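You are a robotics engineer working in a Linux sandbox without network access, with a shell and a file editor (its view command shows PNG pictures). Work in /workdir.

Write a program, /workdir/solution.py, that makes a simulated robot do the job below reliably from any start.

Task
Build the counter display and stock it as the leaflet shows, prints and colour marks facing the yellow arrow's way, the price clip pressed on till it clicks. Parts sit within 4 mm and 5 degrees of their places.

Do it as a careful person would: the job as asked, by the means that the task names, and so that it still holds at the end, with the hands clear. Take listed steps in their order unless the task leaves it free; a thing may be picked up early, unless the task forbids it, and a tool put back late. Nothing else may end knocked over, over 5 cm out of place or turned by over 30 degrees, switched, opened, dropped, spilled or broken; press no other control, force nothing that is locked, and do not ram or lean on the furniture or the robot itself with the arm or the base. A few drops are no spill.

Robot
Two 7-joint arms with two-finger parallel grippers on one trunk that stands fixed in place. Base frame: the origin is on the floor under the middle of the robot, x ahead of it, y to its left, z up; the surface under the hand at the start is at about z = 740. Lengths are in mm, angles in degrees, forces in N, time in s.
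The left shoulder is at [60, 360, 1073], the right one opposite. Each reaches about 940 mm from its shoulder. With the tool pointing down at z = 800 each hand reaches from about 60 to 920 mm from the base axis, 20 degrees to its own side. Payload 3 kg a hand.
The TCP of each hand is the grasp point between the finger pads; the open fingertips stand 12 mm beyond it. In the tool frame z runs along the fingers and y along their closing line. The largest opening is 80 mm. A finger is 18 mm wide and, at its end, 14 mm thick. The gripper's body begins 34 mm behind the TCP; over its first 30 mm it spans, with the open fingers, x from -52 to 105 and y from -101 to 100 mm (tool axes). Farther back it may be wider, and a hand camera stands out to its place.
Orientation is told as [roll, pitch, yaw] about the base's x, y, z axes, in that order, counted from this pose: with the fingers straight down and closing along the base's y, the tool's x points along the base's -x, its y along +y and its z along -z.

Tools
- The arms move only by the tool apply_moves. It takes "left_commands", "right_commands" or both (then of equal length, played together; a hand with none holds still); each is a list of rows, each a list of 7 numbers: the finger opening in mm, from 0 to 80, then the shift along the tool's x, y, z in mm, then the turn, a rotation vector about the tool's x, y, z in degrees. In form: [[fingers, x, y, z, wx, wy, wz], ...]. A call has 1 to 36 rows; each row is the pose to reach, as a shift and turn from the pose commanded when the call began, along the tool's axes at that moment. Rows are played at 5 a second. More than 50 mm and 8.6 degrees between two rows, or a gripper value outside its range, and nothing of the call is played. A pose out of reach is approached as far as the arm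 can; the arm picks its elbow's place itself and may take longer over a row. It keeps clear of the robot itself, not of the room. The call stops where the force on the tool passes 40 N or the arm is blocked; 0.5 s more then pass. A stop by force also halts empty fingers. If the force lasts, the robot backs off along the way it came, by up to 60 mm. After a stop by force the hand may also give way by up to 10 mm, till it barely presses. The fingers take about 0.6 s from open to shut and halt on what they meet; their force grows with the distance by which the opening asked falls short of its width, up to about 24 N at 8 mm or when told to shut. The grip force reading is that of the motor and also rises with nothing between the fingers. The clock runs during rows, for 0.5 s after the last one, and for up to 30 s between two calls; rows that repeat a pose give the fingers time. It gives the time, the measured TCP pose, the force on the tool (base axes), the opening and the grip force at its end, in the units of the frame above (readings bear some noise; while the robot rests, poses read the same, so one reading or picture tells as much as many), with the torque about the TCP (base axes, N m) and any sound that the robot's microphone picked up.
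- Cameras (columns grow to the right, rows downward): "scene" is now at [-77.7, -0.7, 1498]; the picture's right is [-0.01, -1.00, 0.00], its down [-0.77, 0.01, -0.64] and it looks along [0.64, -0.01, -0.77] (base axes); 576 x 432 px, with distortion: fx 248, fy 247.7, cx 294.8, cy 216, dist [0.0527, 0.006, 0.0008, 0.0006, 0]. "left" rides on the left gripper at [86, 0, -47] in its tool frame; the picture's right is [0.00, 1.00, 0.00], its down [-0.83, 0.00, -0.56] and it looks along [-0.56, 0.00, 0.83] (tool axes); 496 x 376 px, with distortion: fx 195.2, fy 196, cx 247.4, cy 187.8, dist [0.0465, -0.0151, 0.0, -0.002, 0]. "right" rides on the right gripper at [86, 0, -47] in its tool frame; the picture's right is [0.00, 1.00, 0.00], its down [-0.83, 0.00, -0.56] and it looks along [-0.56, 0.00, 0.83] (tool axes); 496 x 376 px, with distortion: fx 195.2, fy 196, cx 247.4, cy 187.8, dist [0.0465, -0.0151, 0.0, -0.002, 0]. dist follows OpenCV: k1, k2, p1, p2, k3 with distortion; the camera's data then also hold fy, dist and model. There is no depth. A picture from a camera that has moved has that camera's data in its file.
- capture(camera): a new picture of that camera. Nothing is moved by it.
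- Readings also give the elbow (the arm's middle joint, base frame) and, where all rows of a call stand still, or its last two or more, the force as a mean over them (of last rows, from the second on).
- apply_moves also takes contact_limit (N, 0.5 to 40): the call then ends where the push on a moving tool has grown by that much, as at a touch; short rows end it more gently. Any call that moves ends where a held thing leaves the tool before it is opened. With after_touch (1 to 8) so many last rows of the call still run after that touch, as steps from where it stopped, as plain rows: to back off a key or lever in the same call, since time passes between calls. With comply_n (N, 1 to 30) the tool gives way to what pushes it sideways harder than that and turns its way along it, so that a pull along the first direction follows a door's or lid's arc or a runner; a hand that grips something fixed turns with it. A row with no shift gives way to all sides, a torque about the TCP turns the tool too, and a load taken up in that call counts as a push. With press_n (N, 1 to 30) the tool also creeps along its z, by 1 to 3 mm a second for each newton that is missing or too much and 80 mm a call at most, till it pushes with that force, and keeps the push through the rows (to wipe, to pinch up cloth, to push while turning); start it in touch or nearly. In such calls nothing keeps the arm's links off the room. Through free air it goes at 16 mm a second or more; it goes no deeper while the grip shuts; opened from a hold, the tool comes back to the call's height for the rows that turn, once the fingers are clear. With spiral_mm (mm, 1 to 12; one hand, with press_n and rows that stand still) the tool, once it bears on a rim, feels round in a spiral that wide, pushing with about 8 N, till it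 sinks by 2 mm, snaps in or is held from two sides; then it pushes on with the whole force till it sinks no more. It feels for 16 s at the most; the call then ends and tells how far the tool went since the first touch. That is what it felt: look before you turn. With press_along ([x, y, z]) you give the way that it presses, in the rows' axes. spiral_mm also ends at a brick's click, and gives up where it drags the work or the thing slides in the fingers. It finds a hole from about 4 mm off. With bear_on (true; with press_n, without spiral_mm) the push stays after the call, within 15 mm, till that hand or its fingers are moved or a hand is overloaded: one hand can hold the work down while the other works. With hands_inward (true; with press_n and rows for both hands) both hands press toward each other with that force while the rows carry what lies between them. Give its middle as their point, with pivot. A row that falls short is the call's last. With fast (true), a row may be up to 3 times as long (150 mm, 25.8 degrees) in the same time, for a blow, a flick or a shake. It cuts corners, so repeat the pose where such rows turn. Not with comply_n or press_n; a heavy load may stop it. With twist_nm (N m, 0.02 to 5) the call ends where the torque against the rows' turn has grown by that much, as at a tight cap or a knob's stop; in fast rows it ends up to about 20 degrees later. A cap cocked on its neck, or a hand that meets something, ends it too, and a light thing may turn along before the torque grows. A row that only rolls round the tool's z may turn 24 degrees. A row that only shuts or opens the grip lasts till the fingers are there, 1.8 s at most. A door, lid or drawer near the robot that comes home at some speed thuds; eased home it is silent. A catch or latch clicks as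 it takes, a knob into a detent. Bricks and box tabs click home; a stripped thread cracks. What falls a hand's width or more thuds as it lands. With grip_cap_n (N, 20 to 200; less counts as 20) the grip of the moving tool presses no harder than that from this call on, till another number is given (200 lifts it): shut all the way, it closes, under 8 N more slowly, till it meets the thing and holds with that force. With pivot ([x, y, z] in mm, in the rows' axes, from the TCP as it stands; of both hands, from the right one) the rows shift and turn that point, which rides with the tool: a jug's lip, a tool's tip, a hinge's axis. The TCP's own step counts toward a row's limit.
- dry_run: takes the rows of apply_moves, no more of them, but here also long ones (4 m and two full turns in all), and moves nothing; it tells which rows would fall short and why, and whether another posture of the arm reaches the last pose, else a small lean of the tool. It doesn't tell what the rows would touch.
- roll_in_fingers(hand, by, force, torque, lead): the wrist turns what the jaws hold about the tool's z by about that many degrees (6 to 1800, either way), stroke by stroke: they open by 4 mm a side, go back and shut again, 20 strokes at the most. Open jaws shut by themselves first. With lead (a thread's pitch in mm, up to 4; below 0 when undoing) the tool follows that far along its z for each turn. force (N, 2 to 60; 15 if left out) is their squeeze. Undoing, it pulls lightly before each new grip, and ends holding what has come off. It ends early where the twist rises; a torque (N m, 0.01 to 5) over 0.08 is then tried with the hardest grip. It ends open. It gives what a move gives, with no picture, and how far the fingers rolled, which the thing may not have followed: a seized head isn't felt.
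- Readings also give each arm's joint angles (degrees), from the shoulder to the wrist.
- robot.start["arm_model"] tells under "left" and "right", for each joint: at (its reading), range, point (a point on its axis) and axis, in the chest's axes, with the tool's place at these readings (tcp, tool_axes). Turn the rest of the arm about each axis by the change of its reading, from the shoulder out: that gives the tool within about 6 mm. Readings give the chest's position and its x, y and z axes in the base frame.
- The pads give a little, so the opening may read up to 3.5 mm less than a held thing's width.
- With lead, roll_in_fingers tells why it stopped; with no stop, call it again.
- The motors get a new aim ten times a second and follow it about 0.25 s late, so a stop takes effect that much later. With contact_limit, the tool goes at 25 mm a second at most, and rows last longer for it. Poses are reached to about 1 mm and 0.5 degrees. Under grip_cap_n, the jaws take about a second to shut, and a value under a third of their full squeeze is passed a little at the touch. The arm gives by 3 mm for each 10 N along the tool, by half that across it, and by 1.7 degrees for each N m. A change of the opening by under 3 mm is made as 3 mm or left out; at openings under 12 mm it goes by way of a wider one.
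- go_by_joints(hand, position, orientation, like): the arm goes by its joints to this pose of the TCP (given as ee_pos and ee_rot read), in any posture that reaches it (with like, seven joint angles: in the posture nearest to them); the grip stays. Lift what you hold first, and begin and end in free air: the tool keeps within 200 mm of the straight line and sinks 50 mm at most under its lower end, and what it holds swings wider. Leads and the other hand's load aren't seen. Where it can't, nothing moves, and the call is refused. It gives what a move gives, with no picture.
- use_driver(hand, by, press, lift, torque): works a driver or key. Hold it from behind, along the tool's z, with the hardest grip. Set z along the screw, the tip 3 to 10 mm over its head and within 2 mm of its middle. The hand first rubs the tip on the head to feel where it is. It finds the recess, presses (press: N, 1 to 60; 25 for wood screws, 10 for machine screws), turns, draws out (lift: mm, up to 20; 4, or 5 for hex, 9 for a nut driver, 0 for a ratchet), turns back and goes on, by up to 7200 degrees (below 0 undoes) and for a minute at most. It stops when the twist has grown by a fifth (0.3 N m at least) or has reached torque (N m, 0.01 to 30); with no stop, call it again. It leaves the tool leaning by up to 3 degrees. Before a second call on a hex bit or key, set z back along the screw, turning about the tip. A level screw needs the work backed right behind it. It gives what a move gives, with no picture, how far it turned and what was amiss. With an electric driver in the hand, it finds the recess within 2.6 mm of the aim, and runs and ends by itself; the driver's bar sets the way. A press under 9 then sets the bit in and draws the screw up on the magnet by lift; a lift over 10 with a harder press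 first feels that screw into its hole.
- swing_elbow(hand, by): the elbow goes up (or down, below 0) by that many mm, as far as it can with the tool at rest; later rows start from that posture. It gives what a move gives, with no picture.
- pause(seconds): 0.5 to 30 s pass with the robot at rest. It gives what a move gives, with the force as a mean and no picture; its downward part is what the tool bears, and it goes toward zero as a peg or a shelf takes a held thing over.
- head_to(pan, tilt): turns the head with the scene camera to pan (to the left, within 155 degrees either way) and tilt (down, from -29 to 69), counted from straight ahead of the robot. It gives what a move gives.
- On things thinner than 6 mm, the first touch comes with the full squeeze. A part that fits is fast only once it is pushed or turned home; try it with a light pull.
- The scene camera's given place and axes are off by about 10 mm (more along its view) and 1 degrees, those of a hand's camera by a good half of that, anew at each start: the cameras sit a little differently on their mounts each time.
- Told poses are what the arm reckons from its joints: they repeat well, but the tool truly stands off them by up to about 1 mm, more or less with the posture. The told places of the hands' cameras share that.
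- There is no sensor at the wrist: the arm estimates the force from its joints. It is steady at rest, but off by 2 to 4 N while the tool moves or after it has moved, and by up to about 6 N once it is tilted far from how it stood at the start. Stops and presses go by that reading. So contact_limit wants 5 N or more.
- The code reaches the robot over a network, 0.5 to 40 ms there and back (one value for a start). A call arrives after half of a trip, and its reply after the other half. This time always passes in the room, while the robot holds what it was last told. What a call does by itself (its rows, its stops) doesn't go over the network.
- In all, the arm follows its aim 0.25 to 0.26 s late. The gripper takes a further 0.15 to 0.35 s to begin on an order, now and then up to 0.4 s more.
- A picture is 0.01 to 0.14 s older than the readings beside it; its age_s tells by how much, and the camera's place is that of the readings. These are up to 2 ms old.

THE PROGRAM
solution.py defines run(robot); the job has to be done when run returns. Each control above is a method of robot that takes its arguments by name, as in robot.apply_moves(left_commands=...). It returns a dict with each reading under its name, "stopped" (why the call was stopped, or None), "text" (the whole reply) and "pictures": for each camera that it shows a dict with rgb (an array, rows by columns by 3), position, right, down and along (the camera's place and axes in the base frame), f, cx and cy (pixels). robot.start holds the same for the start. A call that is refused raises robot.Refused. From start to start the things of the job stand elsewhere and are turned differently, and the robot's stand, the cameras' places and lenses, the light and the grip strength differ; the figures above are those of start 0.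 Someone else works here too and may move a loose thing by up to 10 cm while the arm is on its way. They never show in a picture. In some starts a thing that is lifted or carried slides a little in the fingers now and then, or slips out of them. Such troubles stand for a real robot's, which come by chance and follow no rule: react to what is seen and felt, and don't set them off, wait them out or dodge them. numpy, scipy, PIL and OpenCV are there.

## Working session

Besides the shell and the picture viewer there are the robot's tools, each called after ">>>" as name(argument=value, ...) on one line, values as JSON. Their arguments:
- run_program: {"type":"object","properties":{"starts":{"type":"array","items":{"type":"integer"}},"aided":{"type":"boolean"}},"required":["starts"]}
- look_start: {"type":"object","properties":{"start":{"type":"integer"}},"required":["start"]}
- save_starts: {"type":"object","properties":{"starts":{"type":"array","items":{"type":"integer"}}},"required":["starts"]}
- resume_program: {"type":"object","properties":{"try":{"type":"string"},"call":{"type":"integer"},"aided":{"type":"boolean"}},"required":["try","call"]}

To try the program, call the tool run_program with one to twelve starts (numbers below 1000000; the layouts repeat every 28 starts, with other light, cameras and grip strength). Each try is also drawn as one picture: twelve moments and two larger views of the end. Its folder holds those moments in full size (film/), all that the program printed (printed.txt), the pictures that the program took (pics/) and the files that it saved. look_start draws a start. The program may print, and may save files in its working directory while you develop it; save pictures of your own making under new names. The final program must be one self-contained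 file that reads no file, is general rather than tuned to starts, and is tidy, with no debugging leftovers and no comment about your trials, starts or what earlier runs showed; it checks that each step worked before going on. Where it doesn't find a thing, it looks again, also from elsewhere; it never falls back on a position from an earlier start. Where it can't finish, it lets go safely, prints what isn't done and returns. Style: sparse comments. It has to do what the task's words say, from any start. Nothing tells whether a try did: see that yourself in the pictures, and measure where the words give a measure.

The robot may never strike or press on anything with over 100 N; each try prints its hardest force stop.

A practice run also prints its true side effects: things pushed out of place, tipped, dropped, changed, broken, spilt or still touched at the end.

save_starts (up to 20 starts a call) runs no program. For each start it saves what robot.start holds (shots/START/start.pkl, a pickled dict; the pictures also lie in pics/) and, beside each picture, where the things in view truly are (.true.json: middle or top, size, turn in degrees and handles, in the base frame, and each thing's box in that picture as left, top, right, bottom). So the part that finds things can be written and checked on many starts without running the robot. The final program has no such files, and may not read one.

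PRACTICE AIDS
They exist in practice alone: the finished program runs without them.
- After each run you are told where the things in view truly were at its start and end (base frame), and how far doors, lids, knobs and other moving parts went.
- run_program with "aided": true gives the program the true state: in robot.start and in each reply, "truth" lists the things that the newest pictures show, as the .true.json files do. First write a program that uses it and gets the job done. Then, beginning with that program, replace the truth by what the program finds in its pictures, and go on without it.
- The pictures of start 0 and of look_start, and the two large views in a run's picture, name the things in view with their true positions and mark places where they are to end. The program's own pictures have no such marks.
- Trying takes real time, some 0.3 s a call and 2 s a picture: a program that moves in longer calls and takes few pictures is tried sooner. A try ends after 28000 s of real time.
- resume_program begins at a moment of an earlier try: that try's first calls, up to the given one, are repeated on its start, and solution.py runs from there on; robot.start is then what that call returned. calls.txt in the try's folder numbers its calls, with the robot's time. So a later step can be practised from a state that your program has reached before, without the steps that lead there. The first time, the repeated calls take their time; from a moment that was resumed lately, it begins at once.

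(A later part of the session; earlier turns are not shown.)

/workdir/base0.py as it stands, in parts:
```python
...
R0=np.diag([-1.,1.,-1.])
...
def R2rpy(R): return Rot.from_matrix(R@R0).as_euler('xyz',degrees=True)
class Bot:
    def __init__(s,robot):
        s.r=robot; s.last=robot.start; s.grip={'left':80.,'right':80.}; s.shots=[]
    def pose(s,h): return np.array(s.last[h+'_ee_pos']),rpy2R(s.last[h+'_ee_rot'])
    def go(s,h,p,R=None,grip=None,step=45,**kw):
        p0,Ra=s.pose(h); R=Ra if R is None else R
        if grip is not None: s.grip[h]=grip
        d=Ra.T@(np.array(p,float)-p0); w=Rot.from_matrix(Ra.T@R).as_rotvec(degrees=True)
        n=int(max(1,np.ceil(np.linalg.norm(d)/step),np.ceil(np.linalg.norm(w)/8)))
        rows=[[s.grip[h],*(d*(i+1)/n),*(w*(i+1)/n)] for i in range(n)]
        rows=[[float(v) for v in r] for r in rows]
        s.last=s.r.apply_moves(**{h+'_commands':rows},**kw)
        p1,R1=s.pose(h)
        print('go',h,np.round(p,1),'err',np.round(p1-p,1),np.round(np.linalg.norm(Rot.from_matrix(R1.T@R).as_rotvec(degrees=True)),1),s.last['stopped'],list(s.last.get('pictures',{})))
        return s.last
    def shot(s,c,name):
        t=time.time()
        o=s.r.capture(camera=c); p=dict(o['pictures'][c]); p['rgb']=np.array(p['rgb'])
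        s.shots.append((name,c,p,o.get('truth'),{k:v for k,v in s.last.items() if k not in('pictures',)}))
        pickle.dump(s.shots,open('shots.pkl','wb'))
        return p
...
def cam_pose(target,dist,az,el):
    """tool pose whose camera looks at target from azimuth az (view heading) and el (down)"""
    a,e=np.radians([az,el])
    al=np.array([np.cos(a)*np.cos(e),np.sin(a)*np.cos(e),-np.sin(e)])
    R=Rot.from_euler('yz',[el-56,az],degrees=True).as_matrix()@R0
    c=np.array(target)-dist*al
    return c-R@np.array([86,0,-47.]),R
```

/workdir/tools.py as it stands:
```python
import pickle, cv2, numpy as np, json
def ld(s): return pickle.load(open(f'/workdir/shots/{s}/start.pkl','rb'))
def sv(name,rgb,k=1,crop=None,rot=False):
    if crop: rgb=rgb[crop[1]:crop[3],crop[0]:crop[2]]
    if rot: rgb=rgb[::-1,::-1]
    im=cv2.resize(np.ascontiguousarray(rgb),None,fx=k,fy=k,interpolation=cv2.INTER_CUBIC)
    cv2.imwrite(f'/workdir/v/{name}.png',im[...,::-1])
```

```bash
cd /workdir; ls runs/004_start0 runs/004_start0/pics runs/004_start0/film; head -5 runs/004_start0/calls.txt; head -c 1500 runs/004_start0/printed.txt; python3 -c "
from tools import *
S=pickle.load(open('runs/004_start0/shots.pkl','rb'))
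im={n:p['rgb'][::-1,::-1] for n,c,p,t,r in S}
sv('a',np.vstack([np.hstack([im['leaf1'],im['leaf2']]),np.hstack([im['leaf3'],im['leaf4']])]),2)
sv('b',np.vstack([np.hstack([im['l1'],im['l2']]),np.hstack([im['l4'],im['l5']])]),2)
"
```

```text
runs/004_start0:
calls.txt
film
film.png
pics
printed.txt
shots.pkl
solution.py

runs/004_start0/film:
00_0s.png
01_5s.png
02_5s.png
03_11s.png
04_11s.png
05_17s.png
06_17s.png
07_22s.png
08_22s.png
09_28s.png
10_28s.png
11_33s.png

runs/004_start0/pics:
000_left.json
000_left.png
000_right.json
000_right.png
000_scene.json
000_scene.png
003_right.json
003_right.png
005_right.json
005_right.png
008_right.json
008_right.png
010_right.json
010_right.png
012_right.json
012_right.png
017_left.json
017_left.png
022_left.json
022_left.png
026_left.json
026_left.png
031_left.json
031_left.png
036_left.json
036_left.png
040_left.json
040_left.png
1 1.4 s apply_moves
2 2.7 s apply_moves
3 2.7 s capture
4 4.0 s apply_moves
5 4.0 s capture
dict_keys(['stopped', 'text', 'time', 'left_ee_pos', 'left_ee_rot', 'left_wrist_force', 'left_moment', 'left_grip_width', 'left_finger_force', 'left_joint angles', 'left_elbow', 'right_ee_pos', 'right_ee_rot', 'right_wrist_force', 'right_moment', 'right_grip_width', 'right_finger_force', 'right_joint angles', 'right_elbow', 'chest position', 'chest axes', 'head pan, tilt', 'truth', 'pictures', 'arm_model'])
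[{'name': 'display base', 'centre': [482.0, 32.0, 758.0], 'size': [235.0, 221.0, 36.0], 'yaw': -92.0, 'tilt': 0, 'foot_top_z': [740.0, 776.0]}, {'name': 'stepped wing', 'centre': [484.0, 394.0, 849.0], 'size': [4.0, 187.0, 200.0], 'yaw': -97.0, 'tilt': 0, 'foot_top_z': [749.0, 949.0]}, {'name': 'stepped wing', 'centre': [479.0, 360.0, 849.0], 'size': [4.0, 187.0, 200.0], 'yaw': -97.0, 'tilt': 0, 'foot_top_z': [749.0, 949.0]}, {'name': 'back brace', 'centre': [470.0, 290.0, 777.0], 'size': [246.0, 4.0, 56.0], 'yaw': -7.0, 'tilt': 0, 'foot_top_z': [749.0, 805.0]}, {'name': 'header card', 'centre': [475.0, 325.0, 799.0], 'size': [246.0, 4.0, 100.0], 'yaw': -7.0, 'tilt': 0, 'foot_top_z': [749.0, 849.0]}, {'name': 'round topper', 'centre': [384.0, 245.0, 785.0], 'size': [56.0, 11.0, 56.0], 'yaw': -7.0, 'tilt': 1, 'foot_top_z': [757.0, 813.0]}, {'name': 'lip balm tier', 'centre': [562.0, -260.0, 762.0], 'size': [246.0, 46.0, 26.0], 'yaw': -90.0, 'tilt': 0, 'foot_top_z': [749.0, 775.0]}, {'name': 'lip balm carton', 'centre': [368.0, -260.0, 785.0], 'size': [22.0, 22.0, 72.0], 'ya
```

View /workdir/v/a.png

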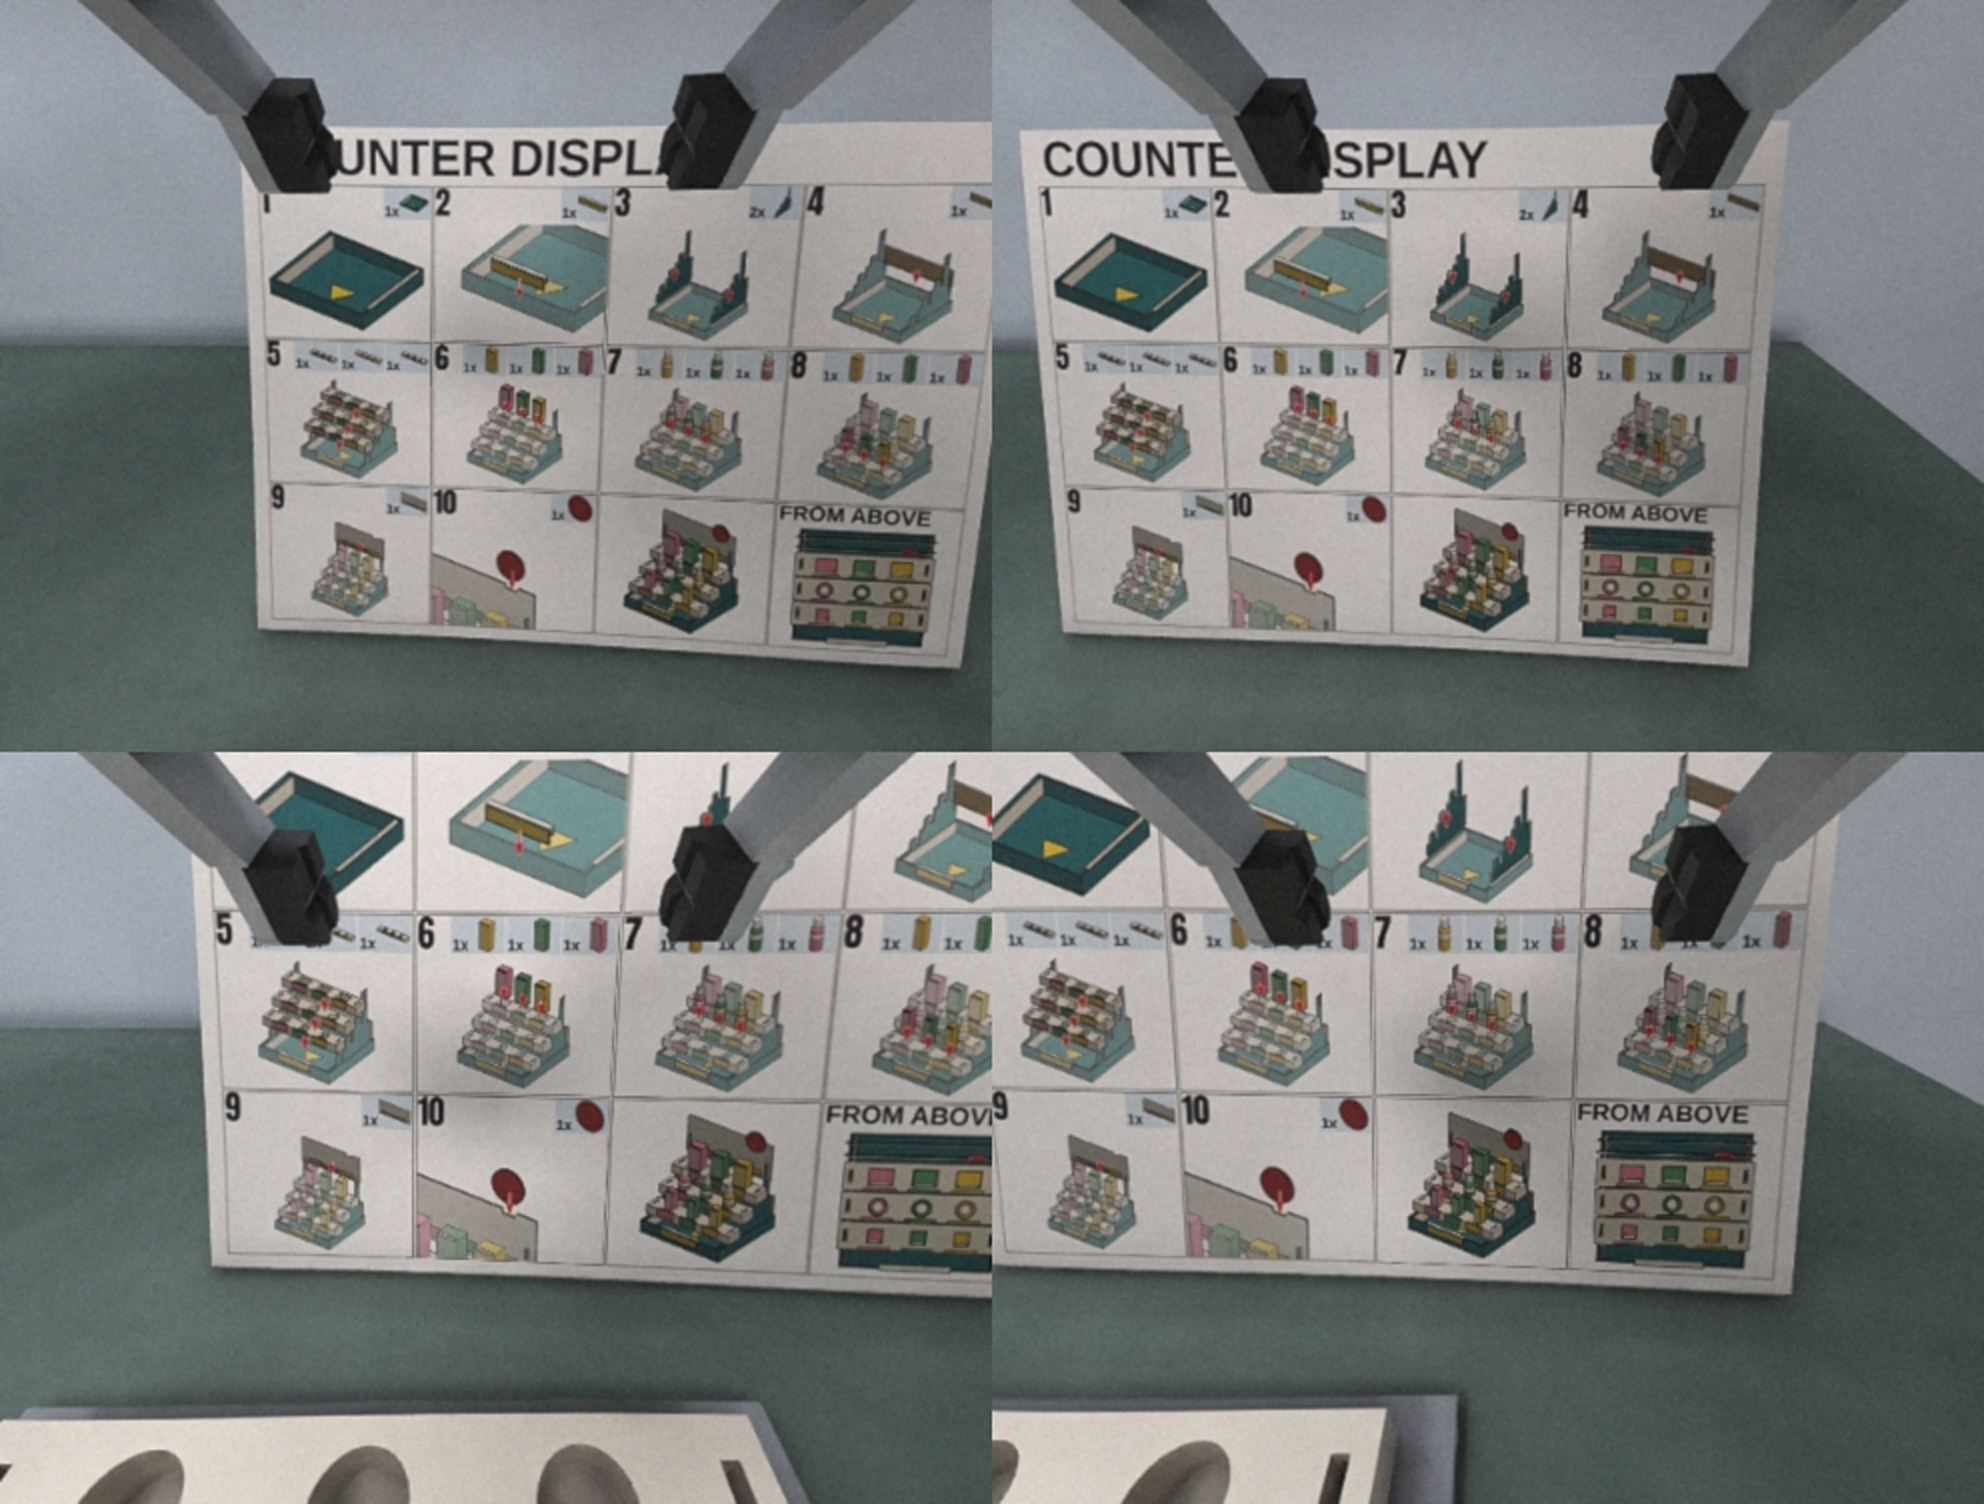

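View /workdir/v/b.png

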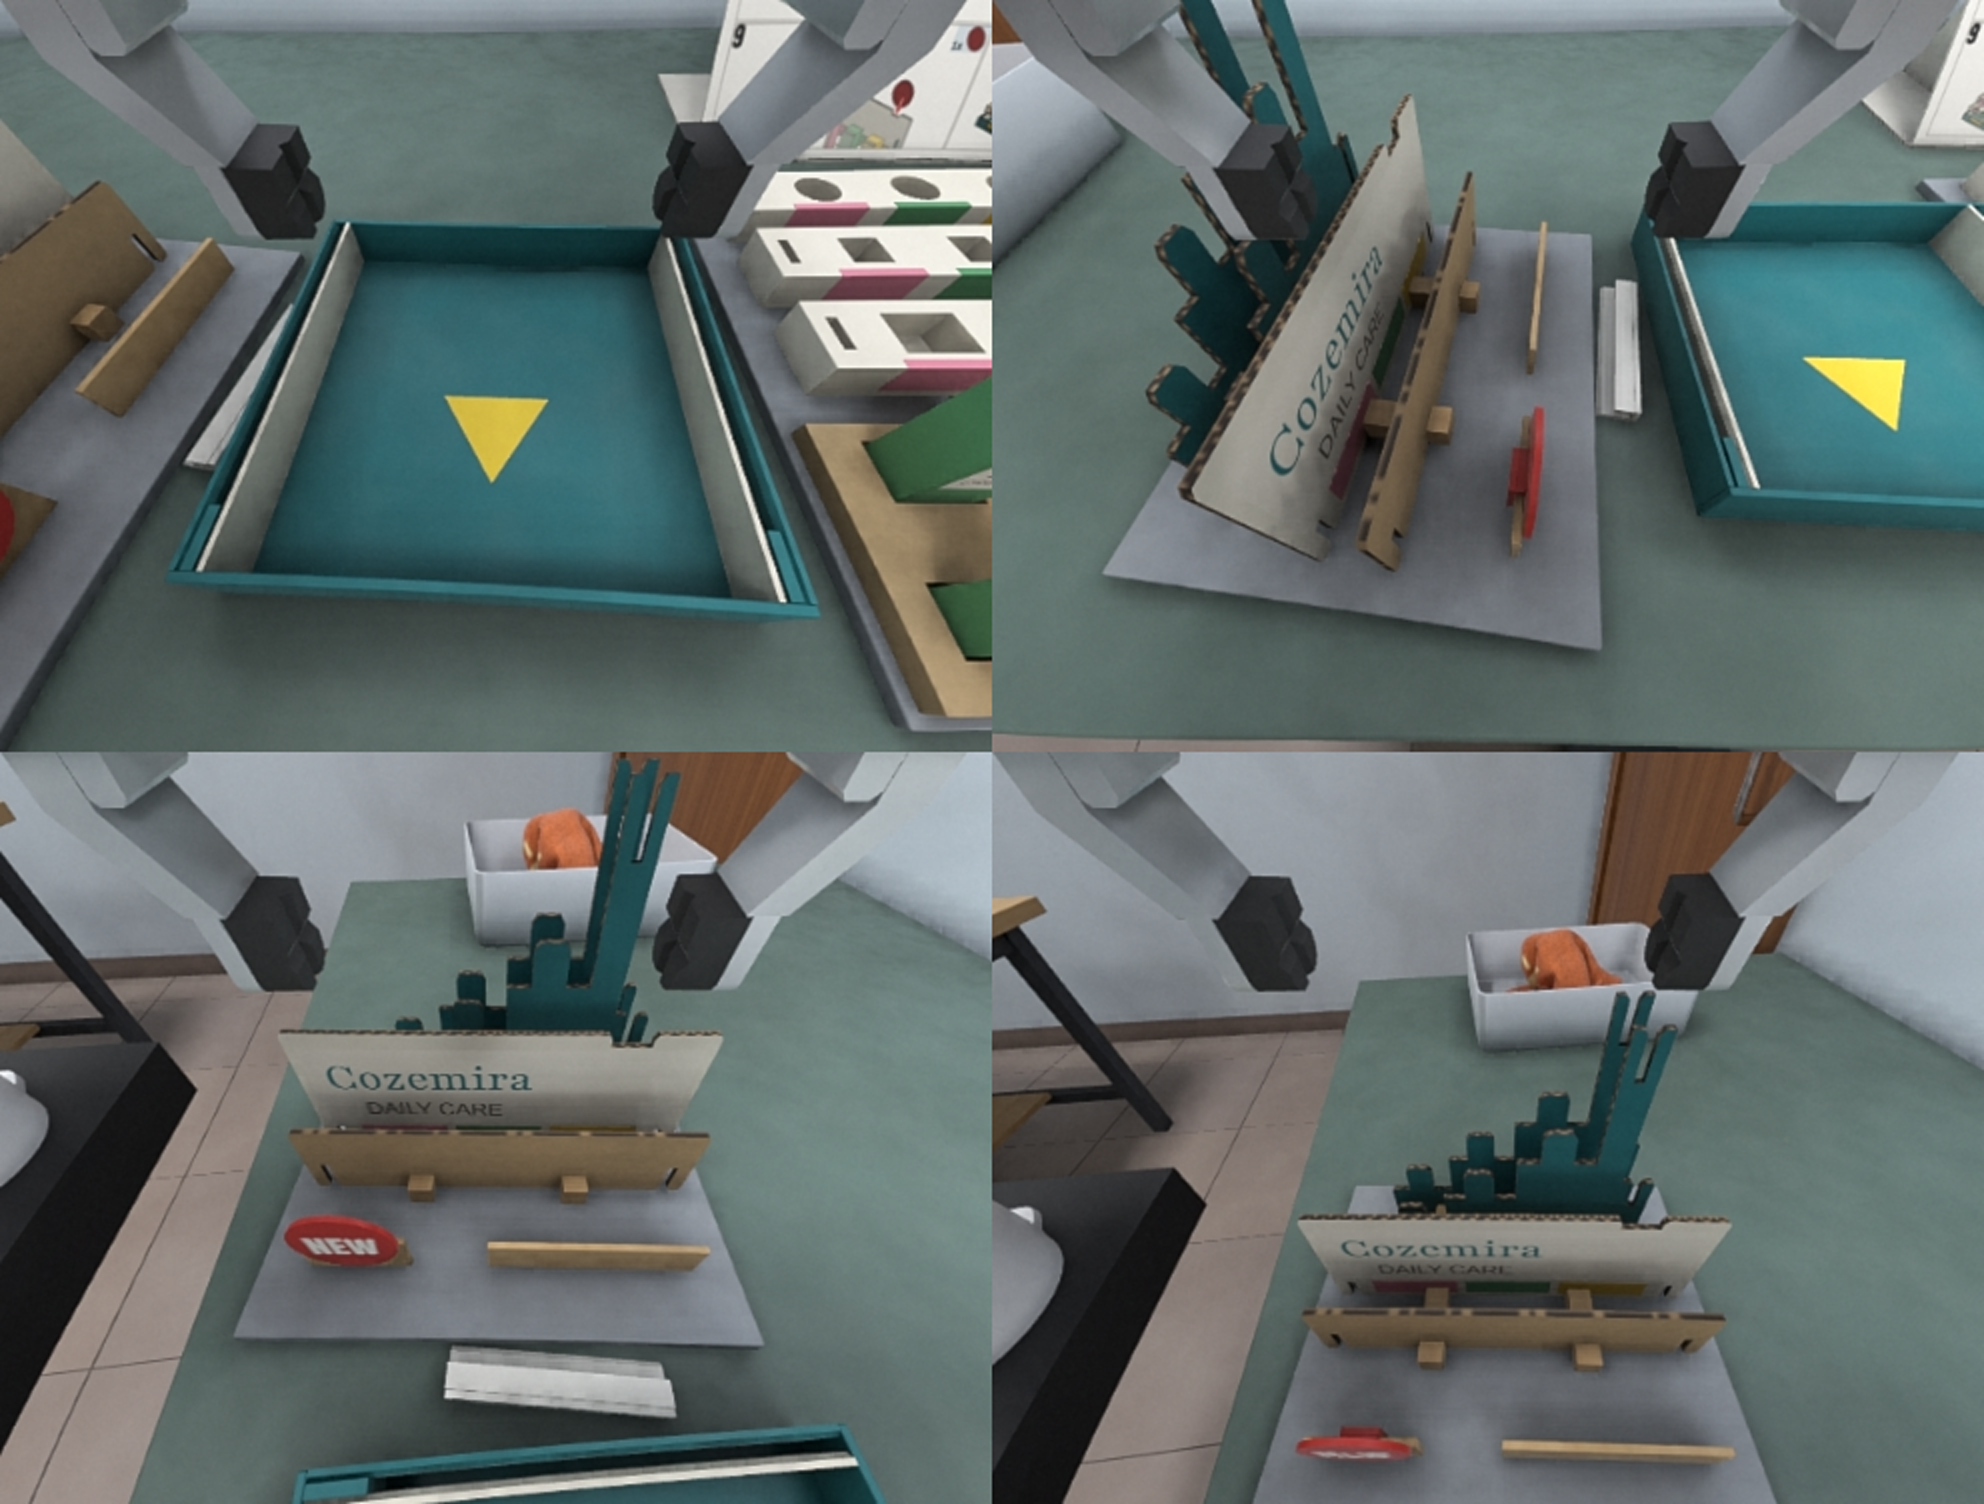

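View /workdir/runs/004_start0/film.png

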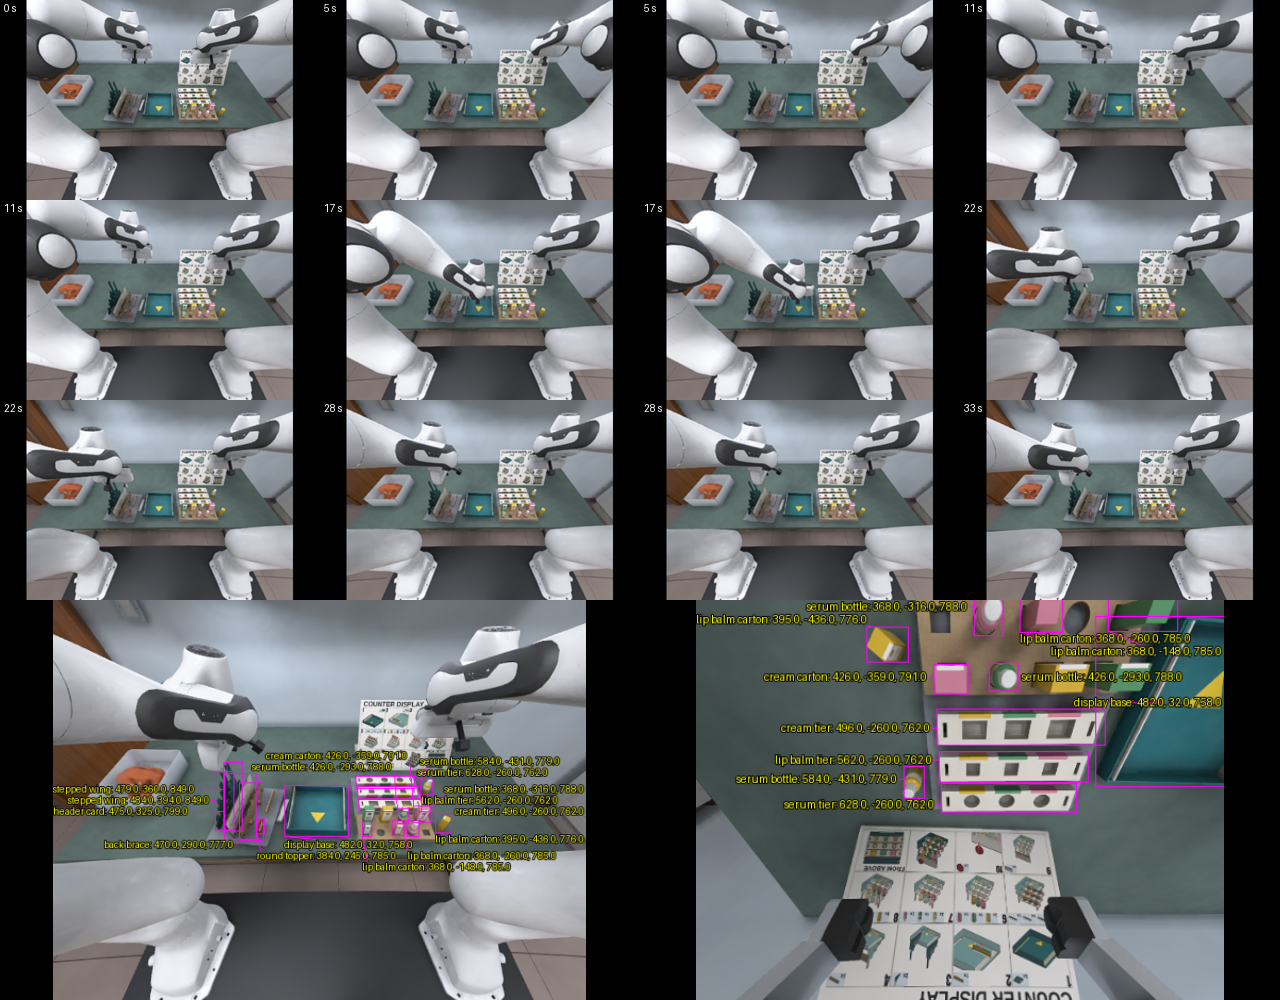

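```bash
cd /workdir; python3 - <<'E'
s=open('base0.py').read()
s=s.replace("        print('go',h,","        log('go',h,")
s=s.replace("class Bot:","def log(*a):\n    print(*a,file=open('log.txt','a'))\nclass Bot:")
open('base0.py','w').write(s)
E
cat base0.py > solution.py; cat >> solution.py <<'E'
def run(robot):
    b=Bot(robot)
    def view(h,name,t,d,az,el,hi=1030):
        p,R=cam_pose(t,d,az,el)
        q,_=b.pose(h)
        if hi:
            b.go(h,[q[0],q[1],max(hi,q[2])]); b.go(h,[p[0],p[1],max(hi,p[2])],R)
        b.go(h,p,R); b.r.pause(seconds=0.5); b.shot(h,name)
    b.go('right',[500,-450,1060])
    L=[([482,32,760],300,0,80),([482,32,760],300,60,60),([482,32,760],300,-60,60),([482,32,760],280,-120,60),([482,32,760],280,-90,85),
       ([400,140,776],170,-90,90),([560,140,776],170,-90,90),([400,-80,776],170,0,90),([560,-80,776],170,0,90),([372,32,776],170,0,90),([372,32,760],170,0,45),
       ([450,185,745],170,0,90),([450,185,745],170,0,50),([450,185,745],170,-150,60),([450,185,745],170,-90,55),([450,185,745],190,80,65),
       ([384,245,785],170,0,70),([384,245,785],170,83,45),([384,245,785],170,-7,40),([384,245,785],220,-97,62),
       ([480,330,800],330,-7,60),([480,330,800],330,-7,90),([480,380,860],260,-97,35),([480,380,860],260,-97,55),([480,380,860],260,83,45),([480,380,860],260,30,45),([480,380,860],260,-50,45),([480,380,860],260,-140,45)]
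    for i,a in enumerate(L): view('left',f'l{i}',*a)
    b.go('left',[450,420,1100],R0)
    L=[([560,-260,775],260,0,85),([496,-260,775],190,0,90),([562,-260,775],170,0,90),([628,-260,775],170,0,90),([562,-160,775],170,0,60),([562,-260,775],260,90,60),([562,-260,775],260,-80,60),
       ([400,-260,790],300,0,85),([400,-260,790],260,0,45),([380,-220,790],180,0,35),([380,-330,790],180,0,35),([400,-260,790],260,180,60),([400,-260,790],260,60,50),([400,-260,790],260,-60,50),
       ([395,-436,780],170,0,50),([395,-436,780],170,90,50),([395,-436,780],190,180,50),([395,-436,780],170,-90,60),([395,-436,780],170,0,90),([584,-431,780],170,0,50),([584,-431,780],170,90,40),([584,-431,780],170,-90,60),
       ([482,32,760],300,0,70),([482,32,760],300,90,60)]
    for i,a in enumerate(L): view('right',f'r{i}',*a,hi=1000)
    for h in('left','right'):
        b.go(h,[450,420 if h=='left' else -420,1100],R0)
        for g in (80,60,40,20,0):
            b.go(h,b.pose(h)[0],R0,grip=g); b.r.pause(seconds=1); b.shot(h,f'f{h}{g}')
E
```

```text
(no output)
```

>>> run_program(starts=[0])

```text
start 0: the program ran to its end; ended at 333 s after 294 calls; force stops 0; side effects: none; picture: runs/005_start0/film.png
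truly, at the start (base frame, mm): display base middle [482.0, 32.0, 758.0], turned -92.0 degrees; stepped wing middle [484.0, 394.0, 849.0], turned -97.0 degrees; stepped wing middle [479.0, 360.0, 849.0], turned -97.0 degrees; back brace middle [470.0, 290.0, 777.0], turned -7.0 degrees; header card middle [475.0, 325.0, 799.0], turned -7.0 degrees; round topper middle [384.0, 245.0, 785.0], turned -7.0 degrees; lip balm tier middle [562.0, -260.0, 762.0], turned -90.0 degrees; lip balm carton middle [368.0, -260.0, 785.0], turned -90.0 degrees; lip balm carton middle [368.0, -148.0, 785.0], turned -90.0 degrees; lip balm carton middle [395.0, -436.0, 776.0], turned 140.0 degrees; serum tier middle [628.0, -260.0, 762.0], turned -90.0 degrees; serum bottle middle [368.0, -316.0, 788.0], turned -90.0 degrees; serum bottle middle [426.0, -293.0, 788.0], turned -90.0 degrees; serum bottle middle [584.0, -431.0, 779.0], turned -147.0 degrees; cream tier middle [496.0, -260.0, 762.0], turned -90.0 degrees; cream carton middle [426.0, -359.0, 791.0], turned -90.0 degrees
truly, at the end (base frame, mm): display base middle [482.0, 32.0, 758.0], turned -92.0 degrees; stepped wing middle [484.0, 394.0, 849.0], turned -97.0 degrees; stepped wing middle [479.0, 360.0, 849.0], turned -97.0 degrees; back brace middle [470.0, 290.0, 777.0], turned -7.0 degrees; header card middle [475.0, 325.0, 799.0], turned -7.0 degrees; round topper middle [384.0, 245.0, 785.0], turned -7.0 degrees; lip balm tier middle [562.0, -260.0, 762.0], turned -90.0 degrees; lip balm carton middle [368.0, -260.0, 785.0], turned -90.0 degrees; lip balm carton middle [368.0, -148.0, 785.0], turned -90.0 degrees; lip balm carton middle [395.0, -436.0, 776.0], turned 140.0 degrees; serum tier middle [628.0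, -260.0, 762.0], turned -90.0 degrees; serum bottle middle [368.0, -316.0, 788.0], turned -90.0 degrees; serum bottle middle [426.0, -293.0, 788.0], turned -90.0 degrees; serum bottle middle [584.0, -431.0, 779.0], turned -147.0 degrees; cream tier middle [496.0, -260.0, 762.0], turned -90.0 degrees; cream carton middle [426.0, -359.0, 791.0], turned -90.0 degrees
```

```bash
cd /workdir; awk '{print}' runs/005_start0/log.txt | grep -v "None" | head; cat >> tools.py <<'E'
def grid(name,ims,cols,k=1,labels=None):
    out=[]
    for i,im in enumerate(ims):
        im=cv2.resize(np.ascontiguousarray(im),None,fx=k,fy=k,interpolation=cv2.INTER_CUBIC)
        if labels: cv2.putText(im,str(labels[i]),(5,22),0,0.7,(255,0,0),2)
        out.append(im)
    H=max(o.shape[0] for o in out);W=max(o.shape[1] for o in out)
    out=[np.pad(o,((0,H-o.shape[0]),(0,W-o.shape[1]),(0,0))) for o in out]
    while len(out)%cols: out.append(out[0]*0)
    sv(name,np.vstack([np.hstack(out[i:i+cols]) for i in range(0,len(out),cols)]))
def shots(run): return {n:dict(p,cam=c,read=r,truth=t) for n,c,p,t,r in pickle.load(open(f'/workdir/runs/{run}/shots.pkl','rb'))}
E
python3 -c "
from tools import *
S=shots('005_start0')
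n=[f'l{i}' for i in (5,6,9,10,11,12,13,14,15,16,17,19)]
grid('a',[S[i]['rgb'][::-1,::-1] for i in n],3,1.3,n)
n=[f'r{i}' for i in (1,3,7,9,10,11,14,15,16,18,19,20)]
grid('b',[S[i]['rgb'][::-1,::-1] for i in n],3,1.3,n)
"
```

```text
(no output)
```

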